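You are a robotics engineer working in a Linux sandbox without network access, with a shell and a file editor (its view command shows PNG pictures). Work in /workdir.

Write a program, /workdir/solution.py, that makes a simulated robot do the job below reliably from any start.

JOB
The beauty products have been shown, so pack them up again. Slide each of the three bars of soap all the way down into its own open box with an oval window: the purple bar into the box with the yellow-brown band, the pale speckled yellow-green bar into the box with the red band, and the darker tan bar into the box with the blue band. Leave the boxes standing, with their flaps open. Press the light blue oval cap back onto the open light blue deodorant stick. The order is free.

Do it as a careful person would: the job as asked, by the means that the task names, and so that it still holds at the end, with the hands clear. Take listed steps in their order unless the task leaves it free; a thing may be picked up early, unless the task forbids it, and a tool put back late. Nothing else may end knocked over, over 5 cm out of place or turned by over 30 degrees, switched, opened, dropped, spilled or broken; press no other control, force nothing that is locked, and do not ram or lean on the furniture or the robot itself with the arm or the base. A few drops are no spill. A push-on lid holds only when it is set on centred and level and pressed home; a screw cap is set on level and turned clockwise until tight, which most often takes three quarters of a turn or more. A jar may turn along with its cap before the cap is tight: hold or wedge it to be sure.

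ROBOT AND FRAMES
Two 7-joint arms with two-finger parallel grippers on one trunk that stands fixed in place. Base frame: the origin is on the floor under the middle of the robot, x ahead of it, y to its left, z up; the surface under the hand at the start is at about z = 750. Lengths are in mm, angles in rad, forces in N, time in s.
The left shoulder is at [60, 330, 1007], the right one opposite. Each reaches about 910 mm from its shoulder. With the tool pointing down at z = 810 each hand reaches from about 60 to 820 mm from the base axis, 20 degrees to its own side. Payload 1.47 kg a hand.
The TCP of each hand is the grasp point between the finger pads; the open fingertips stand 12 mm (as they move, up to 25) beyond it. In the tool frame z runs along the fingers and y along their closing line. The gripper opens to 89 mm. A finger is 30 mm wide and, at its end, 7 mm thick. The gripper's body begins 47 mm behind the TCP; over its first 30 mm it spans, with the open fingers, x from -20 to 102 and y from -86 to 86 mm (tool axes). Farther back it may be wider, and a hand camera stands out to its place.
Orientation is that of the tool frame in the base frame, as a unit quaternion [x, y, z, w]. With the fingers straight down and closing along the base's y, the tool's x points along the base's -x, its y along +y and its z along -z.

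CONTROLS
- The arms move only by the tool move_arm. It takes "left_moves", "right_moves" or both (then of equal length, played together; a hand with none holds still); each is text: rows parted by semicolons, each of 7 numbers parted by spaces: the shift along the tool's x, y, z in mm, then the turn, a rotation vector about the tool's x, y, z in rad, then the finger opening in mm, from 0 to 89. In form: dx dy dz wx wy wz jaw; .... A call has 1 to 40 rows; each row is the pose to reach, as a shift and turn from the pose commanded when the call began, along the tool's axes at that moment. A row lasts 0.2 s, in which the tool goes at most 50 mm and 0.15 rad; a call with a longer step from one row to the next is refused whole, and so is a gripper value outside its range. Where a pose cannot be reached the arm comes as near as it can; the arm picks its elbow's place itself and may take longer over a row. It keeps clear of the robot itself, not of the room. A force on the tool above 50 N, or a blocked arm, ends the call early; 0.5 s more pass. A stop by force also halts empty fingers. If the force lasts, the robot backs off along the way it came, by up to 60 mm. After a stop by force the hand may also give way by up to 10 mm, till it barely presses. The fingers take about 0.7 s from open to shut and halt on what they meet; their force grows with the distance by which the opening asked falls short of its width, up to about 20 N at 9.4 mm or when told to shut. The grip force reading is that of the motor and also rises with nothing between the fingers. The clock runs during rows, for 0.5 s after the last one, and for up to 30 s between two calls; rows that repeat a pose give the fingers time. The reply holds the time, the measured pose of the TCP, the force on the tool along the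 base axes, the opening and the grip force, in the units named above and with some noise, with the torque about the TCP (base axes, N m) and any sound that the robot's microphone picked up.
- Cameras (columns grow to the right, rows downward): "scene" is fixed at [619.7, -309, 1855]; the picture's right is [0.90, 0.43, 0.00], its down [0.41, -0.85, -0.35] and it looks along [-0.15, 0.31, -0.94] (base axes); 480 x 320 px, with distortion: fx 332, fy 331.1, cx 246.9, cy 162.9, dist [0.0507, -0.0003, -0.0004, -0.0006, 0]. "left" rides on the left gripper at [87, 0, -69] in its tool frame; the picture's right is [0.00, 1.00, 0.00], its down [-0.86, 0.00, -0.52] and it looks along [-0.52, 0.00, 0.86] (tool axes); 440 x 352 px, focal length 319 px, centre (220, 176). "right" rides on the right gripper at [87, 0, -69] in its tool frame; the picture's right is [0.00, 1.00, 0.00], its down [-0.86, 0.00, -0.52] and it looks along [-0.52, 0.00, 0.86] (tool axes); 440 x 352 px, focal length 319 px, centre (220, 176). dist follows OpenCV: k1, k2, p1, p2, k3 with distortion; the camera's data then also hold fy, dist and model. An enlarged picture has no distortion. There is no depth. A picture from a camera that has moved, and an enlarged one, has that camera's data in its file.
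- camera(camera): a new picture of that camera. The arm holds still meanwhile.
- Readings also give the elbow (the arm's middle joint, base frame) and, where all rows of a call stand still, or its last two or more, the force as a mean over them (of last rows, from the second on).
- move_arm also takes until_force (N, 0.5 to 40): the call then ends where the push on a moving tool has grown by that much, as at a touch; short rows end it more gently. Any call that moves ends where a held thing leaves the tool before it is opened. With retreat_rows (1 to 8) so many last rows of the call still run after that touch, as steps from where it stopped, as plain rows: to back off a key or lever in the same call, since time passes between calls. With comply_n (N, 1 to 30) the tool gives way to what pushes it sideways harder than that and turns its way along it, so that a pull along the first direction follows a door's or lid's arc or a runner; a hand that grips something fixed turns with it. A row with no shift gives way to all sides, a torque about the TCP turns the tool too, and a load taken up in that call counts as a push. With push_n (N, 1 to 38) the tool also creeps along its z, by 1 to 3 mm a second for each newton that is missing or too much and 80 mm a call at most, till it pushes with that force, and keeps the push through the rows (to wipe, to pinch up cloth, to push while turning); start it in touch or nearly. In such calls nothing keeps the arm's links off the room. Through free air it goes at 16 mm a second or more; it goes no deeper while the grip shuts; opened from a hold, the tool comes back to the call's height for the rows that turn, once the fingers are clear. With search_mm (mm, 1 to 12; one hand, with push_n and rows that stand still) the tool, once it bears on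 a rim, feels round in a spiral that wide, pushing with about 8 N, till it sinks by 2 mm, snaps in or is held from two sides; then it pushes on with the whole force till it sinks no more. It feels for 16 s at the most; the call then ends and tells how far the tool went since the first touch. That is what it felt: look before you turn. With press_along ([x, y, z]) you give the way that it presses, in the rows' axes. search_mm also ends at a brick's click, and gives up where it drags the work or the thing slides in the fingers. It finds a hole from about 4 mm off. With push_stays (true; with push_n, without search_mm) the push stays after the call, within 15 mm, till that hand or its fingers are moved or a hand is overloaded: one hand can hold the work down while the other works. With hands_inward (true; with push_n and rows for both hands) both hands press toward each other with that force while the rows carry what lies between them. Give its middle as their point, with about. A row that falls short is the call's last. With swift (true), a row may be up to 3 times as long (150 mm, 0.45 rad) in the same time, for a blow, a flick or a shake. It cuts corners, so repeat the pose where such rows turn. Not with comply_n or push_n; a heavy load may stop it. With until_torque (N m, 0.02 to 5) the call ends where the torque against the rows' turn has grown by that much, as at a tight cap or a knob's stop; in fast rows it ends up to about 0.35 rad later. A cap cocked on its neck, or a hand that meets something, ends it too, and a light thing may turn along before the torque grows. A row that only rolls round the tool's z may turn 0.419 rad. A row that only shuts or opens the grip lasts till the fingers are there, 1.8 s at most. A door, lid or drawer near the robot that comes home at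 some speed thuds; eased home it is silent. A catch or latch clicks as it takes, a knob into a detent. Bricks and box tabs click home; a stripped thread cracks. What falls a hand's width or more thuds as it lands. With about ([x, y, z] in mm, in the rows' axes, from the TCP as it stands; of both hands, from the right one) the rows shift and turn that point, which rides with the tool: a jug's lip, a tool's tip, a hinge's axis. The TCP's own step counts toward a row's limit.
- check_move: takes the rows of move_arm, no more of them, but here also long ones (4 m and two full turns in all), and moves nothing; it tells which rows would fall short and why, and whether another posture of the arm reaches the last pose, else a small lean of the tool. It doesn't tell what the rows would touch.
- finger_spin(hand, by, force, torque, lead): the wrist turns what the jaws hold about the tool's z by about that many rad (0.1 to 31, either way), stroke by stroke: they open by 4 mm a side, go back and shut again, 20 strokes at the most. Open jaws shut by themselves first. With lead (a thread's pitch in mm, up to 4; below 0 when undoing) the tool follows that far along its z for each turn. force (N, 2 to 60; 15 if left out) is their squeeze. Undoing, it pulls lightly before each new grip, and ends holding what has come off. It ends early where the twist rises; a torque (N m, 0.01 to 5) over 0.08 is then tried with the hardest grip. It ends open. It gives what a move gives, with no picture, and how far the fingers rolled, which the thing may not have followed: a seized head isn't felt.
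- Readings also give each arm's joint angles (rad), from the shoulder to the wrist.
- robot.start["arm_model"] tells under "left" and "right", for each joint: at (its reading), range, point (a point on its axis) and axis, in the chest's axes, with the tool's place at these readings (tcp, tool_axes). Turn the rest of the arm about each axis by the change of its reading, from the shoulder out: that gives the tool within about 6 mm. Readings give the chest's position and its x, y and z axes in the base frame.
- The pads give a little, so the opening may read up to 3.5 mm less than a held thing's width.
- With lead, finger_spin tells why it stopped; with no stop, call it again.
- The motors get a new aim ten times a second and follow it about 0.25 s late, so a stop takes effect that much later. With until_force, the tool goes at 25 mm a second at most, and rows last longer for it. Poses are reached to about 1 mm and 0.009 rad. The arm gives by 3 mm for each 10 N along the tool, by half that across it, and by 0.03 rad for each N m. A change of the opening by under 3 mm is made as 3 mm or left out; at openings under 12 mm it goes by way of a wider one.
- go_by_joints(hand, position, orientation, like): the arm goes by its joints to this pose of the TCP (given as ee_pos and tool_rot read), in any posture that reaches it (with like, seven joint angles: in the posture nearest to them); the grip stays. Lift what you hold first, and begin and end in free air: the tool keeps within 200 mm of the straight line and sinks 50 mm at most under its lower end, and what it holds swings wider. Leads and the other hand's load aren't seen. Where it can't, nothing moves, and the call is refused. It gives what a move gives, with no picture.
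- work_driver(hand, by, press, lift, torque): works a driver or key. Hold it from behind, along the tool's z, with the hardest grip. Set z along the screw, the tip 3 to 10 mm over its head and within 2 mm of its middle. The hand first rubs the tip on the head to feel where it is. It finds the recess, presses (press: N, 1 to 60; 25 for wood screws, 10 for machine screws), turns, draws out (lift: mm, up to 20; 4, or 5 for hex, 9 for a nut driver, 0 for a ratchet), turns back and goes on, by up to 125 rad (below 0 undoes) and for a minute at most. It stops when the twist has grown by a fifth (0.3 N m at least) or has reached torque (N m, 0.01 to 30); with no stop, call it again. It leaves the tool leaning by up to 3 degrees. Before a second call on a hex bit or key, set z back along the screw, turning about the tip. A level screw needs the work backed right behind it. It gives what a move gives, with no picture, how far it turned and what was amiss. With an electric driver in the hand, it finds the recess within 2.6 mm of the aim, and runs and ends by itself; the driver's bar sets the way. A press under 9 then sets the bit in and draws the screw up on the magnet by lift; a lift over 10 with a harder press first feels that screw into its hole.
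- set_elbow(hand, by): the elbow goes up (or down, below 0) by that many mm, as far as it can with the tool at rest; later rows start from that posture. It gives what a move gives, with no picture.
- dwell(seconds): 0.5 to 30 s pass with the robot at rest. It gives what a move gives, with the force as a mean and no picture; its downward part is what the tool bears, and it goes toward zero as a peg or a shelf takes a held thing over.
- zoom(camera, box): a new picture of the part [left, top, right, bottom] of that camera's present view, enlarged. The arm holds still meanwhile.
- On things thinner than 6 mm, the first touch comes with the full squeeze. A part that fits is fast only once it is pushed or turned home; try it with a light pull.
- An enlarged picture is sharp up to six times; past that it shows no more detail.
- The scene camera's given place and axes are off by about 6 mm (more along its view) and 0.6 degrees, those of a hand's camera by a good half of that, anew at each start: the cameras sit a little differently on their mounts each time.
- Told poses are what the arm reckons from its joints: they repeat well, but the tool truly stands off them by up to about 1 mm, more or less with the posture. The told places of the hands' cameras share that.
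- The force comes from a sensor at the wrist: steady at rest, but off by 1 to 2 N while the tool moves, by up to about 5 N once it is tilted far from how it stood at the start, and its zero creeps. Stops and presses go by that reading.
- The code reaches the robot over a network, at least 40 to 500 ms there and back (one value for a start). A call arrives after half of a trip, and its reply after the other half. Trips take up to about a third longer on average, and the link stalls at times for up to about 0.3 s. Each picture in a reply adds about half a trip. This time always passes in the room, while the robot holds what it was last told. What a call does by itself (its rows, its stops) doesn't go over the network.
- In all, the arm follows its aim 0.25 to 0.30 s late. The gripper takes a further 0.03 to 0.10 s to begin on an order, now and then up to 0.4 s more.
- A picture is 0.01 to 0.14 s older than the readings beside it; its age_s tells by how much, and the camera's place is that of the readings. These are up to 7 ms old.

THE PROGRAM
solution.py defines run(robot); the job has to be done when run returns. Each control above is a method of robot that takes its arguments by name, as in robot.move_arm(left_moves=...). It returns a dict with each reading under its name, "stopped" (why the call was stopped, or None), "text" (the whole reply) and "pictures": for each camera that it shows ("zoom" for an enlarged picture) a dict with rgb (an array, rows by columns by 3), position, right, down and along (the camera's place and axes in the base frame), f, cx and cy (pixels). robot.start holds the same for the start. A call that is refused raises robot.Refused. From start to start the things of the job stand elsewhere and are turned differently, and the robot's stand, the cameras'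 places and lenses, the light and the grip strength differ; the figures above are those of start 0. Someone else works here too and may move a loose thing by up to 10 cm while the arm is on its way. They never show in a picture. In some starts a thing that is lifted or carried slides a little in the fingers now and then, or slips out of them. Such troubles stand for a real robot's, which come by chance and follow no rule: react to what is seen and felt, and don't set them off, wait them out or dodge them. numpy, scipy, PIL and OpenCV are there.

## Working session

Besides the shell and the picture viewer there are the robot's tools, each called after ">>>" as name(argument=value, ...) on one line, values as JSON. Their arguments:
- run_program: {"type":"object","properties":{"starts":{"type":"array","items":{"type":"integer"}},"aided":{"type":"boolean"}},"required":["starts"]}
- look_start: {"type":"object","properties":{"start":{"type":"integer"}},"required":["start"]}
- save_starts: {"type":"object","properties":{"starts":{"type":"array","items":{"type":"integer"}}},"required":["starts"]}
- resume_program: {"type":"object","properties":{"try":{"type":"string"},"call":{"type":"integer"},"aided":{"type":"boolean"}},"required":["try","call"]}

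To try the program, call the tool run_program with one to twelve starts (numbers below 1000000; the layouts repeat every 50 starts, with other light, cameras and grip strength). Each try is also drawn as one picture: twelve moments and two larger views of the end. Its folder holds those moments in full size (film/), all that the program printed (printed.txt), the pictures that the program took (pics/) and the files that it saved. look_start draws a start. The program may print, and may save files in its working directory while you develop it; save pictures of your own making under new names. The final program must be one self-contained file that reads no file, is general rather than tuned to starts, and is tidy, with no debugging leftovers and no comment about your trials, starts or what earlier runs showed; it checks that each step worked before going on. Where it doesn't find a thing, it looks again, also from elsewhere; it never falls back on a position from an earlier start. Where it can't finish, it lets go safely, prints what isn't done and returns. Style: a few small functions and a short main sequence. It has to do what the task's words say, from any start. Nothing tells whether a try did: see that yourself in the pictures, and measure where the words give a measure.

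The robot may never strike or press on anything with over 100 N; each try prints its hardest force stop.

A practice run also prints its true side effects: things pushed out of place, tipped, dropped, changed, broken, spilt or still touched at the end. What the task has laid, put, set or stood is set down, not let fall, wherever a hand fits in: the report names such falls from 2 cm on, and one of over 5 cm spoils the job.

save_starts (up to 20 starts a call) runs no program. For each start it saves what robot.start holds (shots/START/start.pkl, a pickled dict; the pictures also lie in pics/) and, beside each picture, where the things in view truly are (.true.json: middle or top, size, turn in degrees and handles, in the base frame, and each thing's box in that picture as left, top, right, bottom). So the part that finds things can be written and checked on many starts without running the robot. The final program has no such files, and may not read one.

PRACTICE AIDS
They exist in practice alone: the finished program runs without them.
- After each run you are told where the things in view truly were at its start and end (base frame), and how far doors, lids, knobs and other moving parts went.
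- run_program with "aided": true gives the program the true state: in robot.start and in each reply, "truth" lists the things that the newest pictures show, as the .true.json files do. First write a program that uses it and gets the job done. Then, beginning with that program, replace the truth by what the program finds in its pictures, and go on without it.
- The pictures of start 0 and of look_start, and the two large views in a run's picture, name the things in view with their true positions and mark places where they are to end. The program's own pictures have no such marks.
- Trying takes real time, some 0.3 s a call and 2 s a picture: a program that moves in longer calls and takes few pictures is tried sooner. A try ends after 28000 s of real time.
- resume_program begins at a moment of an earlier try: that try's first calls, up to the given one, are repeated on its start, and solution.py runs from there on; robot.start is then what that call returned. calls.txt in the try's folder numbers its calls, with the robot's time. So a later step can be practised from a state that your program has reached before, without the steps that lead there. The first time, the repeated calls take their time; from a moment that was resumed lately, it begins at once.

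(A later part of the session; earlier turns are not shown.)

View /workdir/view/m.png

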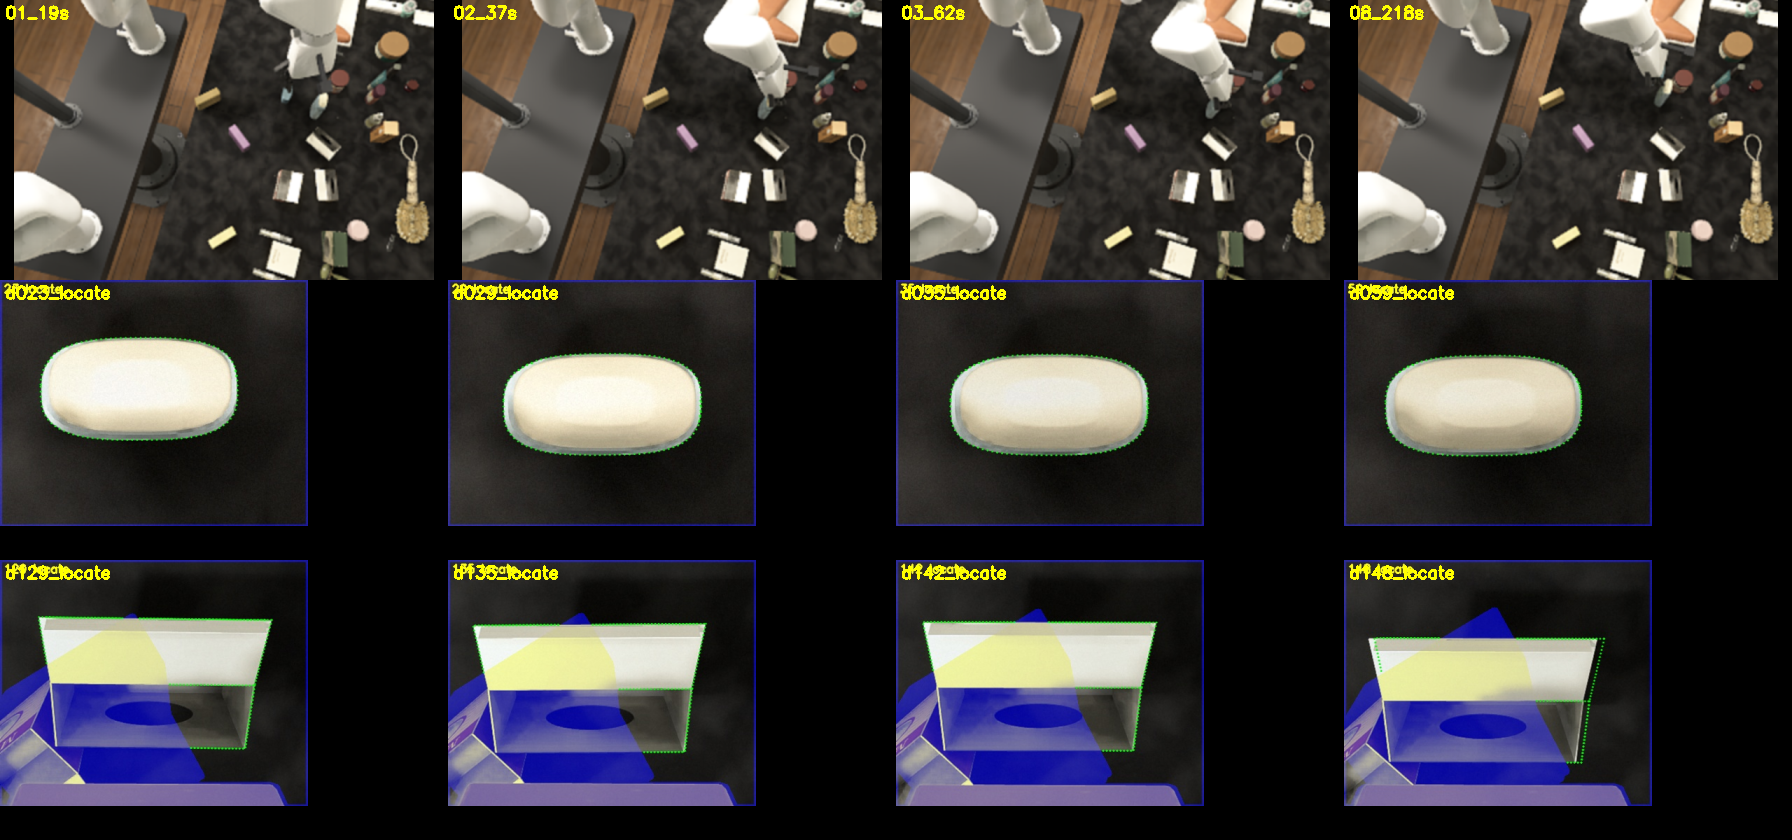

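```bash
cd /workdir && wc -l src/*.py tools/*.py && cat tools/build.sh
```

```text
    95 src/10_head.py
    95 src/20_shapes.py
   223 src/30_vision.py
    43 src/35_table.py
   195 src/40_arm.py
   206 src/50_scene.py
   148 src/60_plan.py
   189 src/70_act.py
    27 tools/data.py
    57 tools/dev.py
     5 tools/ed.py
    27 tools/exp1.py
    27 tools/exp_cap.py
    32 tools/exp_entry.py
    60 tools/harness.py
    12 tools/hm.py
    11 tools/layouts.py
    14 tools/mont.py
     6 tools/odd.py
    34 tools/plansim.py
    29 tools/reach.py
    19 tools/scn.py
    20 tools/sightings.py
  1194 tools/sol.py
    20 tools/spy.py
    34 tools/summ.py
    13 tools/sweeps.py
    10 tools/truth.py
  2845 total
cd /workdir; cat src/[0-9]*.py > tools/sol.py
```

```bash
cd /workdir && cat src/10_head.py src/20_shapes.py src/30_vision.py
```

```text
"""Put three bars of soap into their boxes and press the cap onto the deodorant stick.

Things are found by fitting their outlines to the pictures of the hand cameras.
Poses are 4 x 4 matrices; a thing's origin is the middle of its foot. Units: mm, rad.
"""
from collections import Counter, namedtuple
from copy import copy
from dataclasses import dataclass
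from functools import cache, cached_property, partial
from itertools import product

import cv2
import numpy as np
from scipy import ndimage
from scipy.optimize import least_squares, linear_sum_assignment
from scipy.spatial import ConvexHull, Delaunay, cKDTree
from scipy.spatial.transform import Rotation

TABLE = 750.0
UP = np.array([0.0, 0.0, 1.0])


class Trouble(Exception):
    """A step did not work; the message says which."""


def DEBUG(*args):
    pass


# ---------------------------------------------------------------- geometry

def wrap(angle):
    return (angle + np.pi) % (2 * np.pi) - np.pi


def level(angle):
    return np.array([np.cos(angle), np.sin(angle), 0.0])


def frame(shift=(0, 0, 0), turn=(0, 0, 0)):
    pose = np.eye(4)
    pose[:3, :3], pose[:3, 3] = Rotation.from_rotvec(turn).as_matrix(), shift
    return pose


def standing(x, y, yaw, z=TABLE):
    return frame((x, y, z), UP * yaw)


def raised(pose, by):
    return frame(UP * by) @ pose


def turned(pose, turn, about):
    """That pose, turned about a point; turn and point are in its own axes."""
    return pose @ frame(about, turn) @ frame(-np.asarray(about))


def apply(pose, points):
    return points @ pose[:3, :3].T + pose[:3, 3]


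def offset(start, end):
    """Shift and rotation vector that lead from one pose to another, in the axes of the first."""
    step = np.linalg.inv(start) @ end
    return np.r_[step[:3, 3], Rotation.from_matrix(step[:3, :3]).as_rotvec()]


def differ(a, b, shift, turn):
    return np.abs(offset(a, b) / np.repeat((shift, turn), 3)).max() > 1


def yaw_of(pose):
    return np.arctan2(pose[1, 0], pose[0, 0])


def upright(pose):
    return standing(*pose[:2, 3], yaw_of(pose))


def apart(a, b):
    return np.linalg.norm(a[:2, 3] - b[:2, 3])


def block(xs, ys, zs):
    return np.stack(np.meshgrid(xs, ys, zs, indexing="ij"), axis=-1).reshape(-1, 3).astype(float)


def filling(corners, step):
    """Points that fill the block round the corners."""
    spans = zip(corners.min(axis=0), corners.max(axis=0))
    return block(*[np.linspace(low, high, int((high - low) / step) + 2) for low, high in spans])


# ---------------------------------------------------------------- the things

@dataclass(eq=False)
class Shape:
    kind: str
    size: tuple    # length, thickness and height as it stands
    layers: list   # convex parts as corner points; a layer hides those after it
    righted: "Shape" = None   # if it has toppled: the shape a quarter turn nearer to standing,
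    insides: tuple = ()       # and the poses that this may have within it

    @property
    def top(self):
        """The middle of its bright upper face; that of a box is its flap."""
        return np.array([0, 30.0, 72.0]) if self.kind == "box" else UP * self.size[2]

    @property
    def parts(self):
        return [part for layer in self.layers for part in layer]

    @cached_property
    def points(self):
        return np.vstack([filling(part, 6) for part in self.parts])


def ovals(*sections):
    """A stack of rounded ovals, each given as length, thickness and height."""
    ring = np.array([level(a)[:2] for a in np.arange(48) * np.pi / 24])
    ring /= np.linalg.norm(ring, 3, axis=1, keepdims=True)
    return np.vstack([np.c_[ring * (length / 2, thick / 2), np.full(48, z)] for length, thick, z in sections])


def soap_shape(length, thick=25.0, height=56.3, radius=2.5):
    ball = np.delete(block(*[(-1, 0, 1)] * 3), 13, axis=0)
    ball *= radius / np.linalg.norm(ball, axis=1, keepdims=True)
    core = block(*[(radius - side / 2, side / 2 - radius) for side in (length, thick, height)])
    corners = np.vstack([corner + ball[(ball * corner >= 0).all(axis=1)] for corner in core])
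    return Shape("soap", (length, thick, height), [[corners + UP * height / 2]])


def box_shape(length, thick=31.3, height=67.3):
    """An open box; its flap stands out on the +y side and ends in a tab that points up."""
    ends, sides = np.array([-length / 2, length / 2]), (-thick / 2, thick / 2)
    fold = block(ends, [thick / 2 + 30.4], [height + 10.4])
    flap = np.vstack([block(ends, [thick / 2], [height]), fold])
    tab = np.vstack([fold, fold + (0, -2.3, 6.8)]) * (1 - 5 / length, 1, 1)
    rim, body = block(ends, sides, [height]), block(ends, sides, (0, height))
    return Shape("box", (length, thick, height), [[flap, tab], [rim], [body]])


def toppled(shape, axis):
    """The shape as it lies after a quarter turn about that axis."""
    turn = frame(turn=np.multiply(axis, np.pi / 2))
    corners = apply(turn, shape.parts[0])
    low, high = corners.min(axis=0), corners.max(axis=0)
    foot = np.r_[(low + high)[:2] / 2, low[2]]
    one_way = shape.kind == "cap" and not shape.righted
    insides = [frame(turn=UP * yaw) @ frame(-foot) @ turn for yaw in ((0,) if one_way else (0, np.pi))]
    return Shape(shape.kind, tuple(high - low), [[corners - foot]], shape, tuple(insides))


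@cache
def rests(shape):
    """The outlines with which a soap or the cap may come to rest."""
    return [shape, toppled(shape, (1, 0, 0)), toppled(shape, (0, 1, 0))]


CAP = Shape("cap", (57.2, 29.0, 33.6), [[ovals((57.2, 29, 0), (57.2, 29, 31.4), (55.9, 27.7, 32.9), (52.9, 24.6, 33.6))]])
UPTURNED = toppled(rests(CAP)[1], (1, 0, 0))
STICK = Shape("stick", (56.6, 28.4, 105.0), [[ovals((56.6, 28.4, 0), (56.6, 28.4, 79.7)),
                                             ovals((50.5, 25.3, 79.7), (50.5, 25.3, 97.5), (45.7, 22.8, 101.3), (25, 10, 105))]])
CAPPED = Shape("stick", (57.2, 29.0, 112.6), [[np.vstack([ovals((56.6, 28.4, 0)), CAP.parts[0] + UP * 79])]])

# Each thing's shape, and how much redder than the cloth it looks.
THINGS = {
    "yellow-brown box": (box_shape(88.7), 0.15), "red box": (box_shape(86.2), 0.48), "blue box": (box_shape(88.7), -0.17),
    "stick": (STICK, 0.0),
    "purple soap": (soap_shape(81.0), 0.26), "speckled soap": (soap_shape(78.7), -0.04), "tan soap": (soap_shape(81.0), 0.02),
    "cap": (CAP, 0.0),
}
JOBS = {"purple soap": "yellow-brown box", "speckled soap": "red box", "tan soap": "blue box", "cap": "stick"}
SEAT = {"soap": 2.0, "cap": 79.0}      # how high the foot of each is when it is home
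MOUTH = {"soap": 66.5, "cap": 104.5}   # and when it first meets the box or the stick


@dataclass(eq=False)
class Thing:
    name: str
    shape: Shape
    pose: np.ndarray

    @property
    def parts(self):
        return [apply(self.pose, part) for part in self.shape.parts]


# ---------------------------------------------------------------- outlines in pictures

class View:
    """A picture from an arm's camera, whose axes are x right, y down and z along the view."""

    def __init__(self, arm, told, rgb=np.zeros((352, 440, 1)), focal=319.0, centre=(220, 176)):
        self.arm, self.told, self.rgb, self.focal, self.centre = arm, told, np.float32(rgb), focal, np.array(centre) - 0.5
        self.open = np.pad(np.ones(np.subtract(rgb.shape[:2], 6), np.uint8), 3)

    @property
    def pose(self):
        return self.told @ self.arm.camera_error

    def project(self, points):
        local = (points - self.pose[:3, 3]) @ self.pose[:3, :3]
        return self.focal * local[..., :2] / np.maximum(local[..., 2:], 1.0) + self.centre

    def scale(self, point):
        """Pixels for each mm at that point."""
        return self.focal / max((point - self.pose[:3, 3]) @ self.pose[:3, 2], 1.0)

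    def shows(self, pixels):
        return sample(self.open, pixels) > 0

    def without(self, hidden):
        """This view without what the given convex parts hide."""
        view = copy(self)
        view.open = self.open.copy()
        for part in hidden:
            if ((part - view.pose[:3, 3]) @ view.pose[:3, 2]).min() > 10:
                hull = cv2.convexHull(view.project(part).round().astype(np.int32))
                cv2.fillConvexPoly(view.open, hull, 0)
                cv2.polylines(view.open, [hull], True, 0, 9)
        return view

    @cached_property
    def edges(self):
        """How steeply the brightness changes to the right and downward, relative to itself."""
        grey = cv2.GaussianBlur(np.log(self.rgb.mean(axis=2) + 30), (0, 0), 1.2)
        return np.dstack([cv2.Sobel(grey, cv2.CV_32F, *way, scale=1 / 8) for way in ((1, 0), (0, 1))])

    @cached_property
    def cloth(self):
        """Where the picture shows the dark, colourless table cloth."""
        rgb = cv2.GaussianBlur(self.rgb, (0, 0), 1.5)
        light = rgb.max(axis=2)
        dark = light < np.percentile(light, 30)
        tint = rgb / (light[..., None] + 10)
        tint -= np.median(tint[dark], axis=0)
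        return np.uint8((light < 2 * np.median(light[dark]) + 30) & (np.ptp(tint, axis=2) < 0.15))


def sample(image, pixels):
    grid = np.float32(pixels).reshape(-1, pixels.shape[-2], 2)
    values = cv2.remap(image, grid, None, cv2.INTER_LINEAR, borderMode=cv2.BORDER_REPLICATE)
    return values.reshape(pixels.shape[:-1] + image.shape[2:])


def outline(shape, pose, view, spacing=2.0):
    """Points on the visible outline of a shape, the outline's normals in the picture, and the share seen."""
    points, normals, walls = [], [], []
    spacing *= view.scale(pose[:3, 3])
    for layer in shape.layers:
        traced = []
        for part in layer:
            part = apply(pose, part)
            part = part[cv2.convexHull(np.float32(view.project(part)), returnPoints=False).ravel()]
            ring = np.vstack([part, part[0]])
            pixels = view.project(ring)
            step = np.diff(pixels, axis=0)
            length = np.hypot(*step.T) + 1e-9
            normal = step[:, ::-1] * (1, -1) / length[:, None]
            along = np.interp(np.arange(0, length.sum(), spacing), np.r_[0, length.cumsum()], np.arange(len(ring)))
            i, t = along.astype(int) % len(part), (along % 1)[:, None]
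            traced.append((ring[i] * (1 - t) + ring[i + 1] * t, normal[i]))
            walls.append((normal, (normal * pixels[1:]).sum(axis=1)))
        for spots, normal in traced:
            beside = view.project(spots) + normal
            free = np.all([(beside @ way.T > bound).any(axis=1) for way, bound in walls], axis=0)
            points.append(spots[free])
            normals.append(normal[free])
    points, normals = np.vstack(points), np.vstack(normals)
    seen = view.shows(view.project(points))
    return points[seen], normals[seen], seen.mean()


def nearest_edges(view, pixels, normals, reach):
    """How far along each normal the best edge lies, in pixels, and how clear it is, from 0 to 1."""
    steps = np.arange(-np.ceil(reach) - 1.5, np.ceil(reach) + 1.6, 0.5)
    spots = pixels[:, None] + steps[:, None] * normals[:, None]
    colours = sum(sample(view.rgb, spots + k * normals[:, None, ::-1] * (1, -1)) for k in (-1, 0, 1)) / 3
    slope = np.sqrt(((colours[:, 4:] - colours[:, :-4]) ** 2).mean(axis=2))
    contrast = slope / (colours[:, 2:-2].mean(axis=2) + 30)
    peak = (slope[:, 1:-1] >= slope[:, :-2]) & (slope[:, 1:-1] >= slope[:, 2:])
    darker = colours[:, 5:-1].sum(axis=2) < colours[:, 1:-5].sum(axis=2)
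    merit = peak * np.sqrt(contrast[:, 1:-1]) * np.exp(-0.5 * (steps[3:-3] / reach) ** 2) * np.where(darker, 1, 0.6)
    row, best = np.arange(len(pixels)), merit.argmax(axis=1) + 1
    left, middle, right = (slope[row, best + k] for k in (-1, 0, 1))
    shift = steps[best + 2] + 0.25 * np.clip((left - right) / (left - 2 * middle + right - 1e-6), -1, 1)
    return shift, peak.any(axis=1) * np.clip(contrast[row, best] / 0.2 - 0.3, 0, 1)


# How far a pose may give in a fit: three shifts and three turns.
FREE = (20, 20, 20, 0.1, 0.1, 0.5)
LOOSELY_ON_TABLE = (50, 50, 1.5, 0.004, 0.004, 1.0)
ON_TABLE = (50, 50, 0.1, 0.001, 0.001, 1.0)
NEARLY_FIXED = (1, 1, 0.1, 0.001, 0.001, 0.01)
WIDE, NARROW = (6, 4, 3, 2, 1.5, 1, 1), (2, 1.5, 1.5, 1, 1)   # how far each round of a fit looks for edges
Fit = namedtuple("Fit", "support pose")


def fit(shape, start, view, slack=ON_TABLE, reaches=WIDE, pivot=None):
    """Pull a pose onto the edges in a view. The support is the share of its outline that ends on edges."""
    pivot = raised(frame(start[:3, 3]), shape.size[2]) if pivot is None else pivot
    prior, state, pose = 1 / np.square(slack), np.zeros(6), start
    for reach in reaches:
        points, normals, _ = outline(shape, pose, view)
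        if len(points) < 12:
            return Fit(0.0, start)
        scale = view.scale(pose[:3, 3])
        shift, clear = nearest_edges(view, view.project(points), normals, max(reach * scale, 1.5))
        local = apply(np.linalg.inv(view.pose), points)
        push = np.c_[normals, -(normals * local[:, :2]).sum(axis=1) / local[:, 2]] * view.focal / local[:, 2:]
        push = push @ view.pose[:3, :3].T @ pivot[:3, :3]
        slopes = np.c_[push, np.cross(apply(np.linalg.inv(pivot), points) - state[:3], push)]
        weight = clear / (1 + (shift / max(0.5 * reach * scale, 0.7)) ** 2) / max(scale, 1) ** 2
        state += np.linalg.solve(np.diag(prior) + slopes.T @ (slopes * weight[:, None]),
                                 slopes.T @ (weight * shift) - prior * state)
        pose = pivot @ frame(state[:3], state[3:]) @ np.linalg.inv(pivot) @ start
    miss = np.abs(shift) / max(0.8 * scale, 0.9)
    return Fit(np.mean(np.sqrt(clear) * (miss < 1) * (1.02 - 0.2 * miss)), pose)


def best(fits):
    return max(fits, key=lambda found: found.support, default=Fit(0.0, None))


def support(fits):
    return np.mean([found.support for found in fits])


def refit(shape, start, view, slack):
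    """The best of several fits that begin round a pose."""
    found = fit(shape, start, view, slack)
    nudges = [] if found.support > 0.9 else [8 * level(a * np.pi / 2) for a in range(4)]
    return best([found] + [fit(shape, start @ frame(nudge), view, slack) for nudge in nudges])


# ---------------------------------------------------------------- searching the table

GRID = block(np.arange(120, 1080, 4), np.arange(-780, 780, 4), [TABLE]).reshape(240, -1, 3)


def edge_merit(shape, pose, view, shifts):
    """How much of the outline lies on edges, for each shift of the pose."""
    points, normals, seen = outline(shape, pose, view, 6.0)
    if seen < 0.3:
        return np.zeros(len(shifts))
    slope = (sample(view.edges, view.project(points + shifts[:, None])) * normals).sum(axis=2)
    return np.minimum(np.abs(slope) / 0.15, 1).mean(axis=1) * min(seen + 0.3, 1)


def candidates(shape, view, count=4):
    """The best fits of a standing shape anywhere in a view: its top is a bright patch beside a darker one."""
    spots = GRID + UP * shape.top[2]
    pixels = view.project(spots)
    light = sample(view.rgb.max(axis=2), pixels)
    patch = ndimage.minimum_filter(light, 3) > 1.4 * ndimage.minimum_filter(light, 11) + 30
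    spots = spots[patch & view.shows(pixels)]
    cells, found, picks = spots[:, 0] // 120 * 100 + spots[:, 1] // 120, [], []
    yaws = np.arange(0, 2 * np.pi if shape.kind == "box" else np.pi, np.pi / 15)
    for near in (spots[cells == cell] for cell in np.unique(cells)):
        middle = near.mean(axis=0)
        poses = [frame(middle, UP * yaw) @ frame(-shape.top) for yaw in yaws]
        merits = np.array([edge_merit(shape, pose, view, near - middle) for pose in poses])
        found += [(merit.max(), shift, poses[merit.argmax()]) for merit, shift in zip(merits.T, near - middle)]
    for _, shift, pose in sorted(found, key=lambda item: -item[0])[:500]:
        if len(picks) < count and all(apart(frame(shift) @ pose, other) > 15 for other in picks):
            picks.append(frame(shift) @ pose)
    return [fit(shape, pose, view, LOOSELY_ON_TABLE) for pose in picks]


def clutter(views):
    """Points that fill whatever stands on the cloth: the room that no view sees through."""
    def votes(points):
        pixels = [view.project(points) for view in views]
        return np.sum([[view.shows(at) & (sample(view.cloth, at) == wanted) for wanted in (0, 1)]
                       for view, at in zip(views, pixels)], axis=0)

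    solid, clear = votes(GRID)
    labels = ndimage.label(ndimage.binary_opening(clear > solid, iterations=4))[0]
    cloth = np.argwhere(labels == np.bincount(labels[labels > 0]).argmax())
    table = cv2.fillConvexPoly(np.zeros(labels.shape, np.uint8), cv2.convexHull(cloth[:, ::-1].copy()), 1)
    feet, points = ndimage.binary_opening((table > 0) & (2 * solid > clear), iterations=1), []
    for z in range(4, 125, 8):
        solid, clear = votes(GRID + UP * z)
        points.append(GRID[feet & (solid > 3 * clear)] + UP * z)
    return np.vstack(points)


def hollow(pose, view):
    """Whether the top of the cap shows as a bright rim round a darker inside."""
    length, thick, height = CAP.size
    rim, inside = (sample(view.rgb, view.project(apply(pose, ovals((length - by, thick - by, height))))) for by in (2.4, 10))
    return np.median(np.log((rim + 1) / (inside + 1))) > 0.15


def redness(shape, pose, view):
    """How much redder than the cloth some points of a soap are, or those of a box's end walls and band."""
    eye, points = apply(np.linalg.inv(pose), view.pose[:3, 3]), filling(shape.parts[-1], 6) * 0.8 + UP * 5
    if shape.kind == "box":
        length, thick, height = shape.size
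        end = block([np.sign(eye[0]) * length / 2], np.arange(-12, 13, 3), np.arange(8, 60, 3))
        band = block(np.arange(-40, 41, 2), [-thick / 2], height - np.array([4, 8]))
        points = np.vstack([end[:len(end) * int(abs(eye[0]) > length / 2 + 20)], band[:len(band) * int(eye[1] < -40)]])
    if not len(points):
        return []
    pixels = view.project(apply(pose, points))
    rgb = sample(view.rgb, pixels)
    rgb = rgb[view.shows(pixels) & (rgb.max(axis=1) < 245)]
    return list(np.log((rgb + 1) / np.mean(view.rgb[view.cloth > 0] + 1, axis=0)) @ (1, -1.2, 0.2))
```

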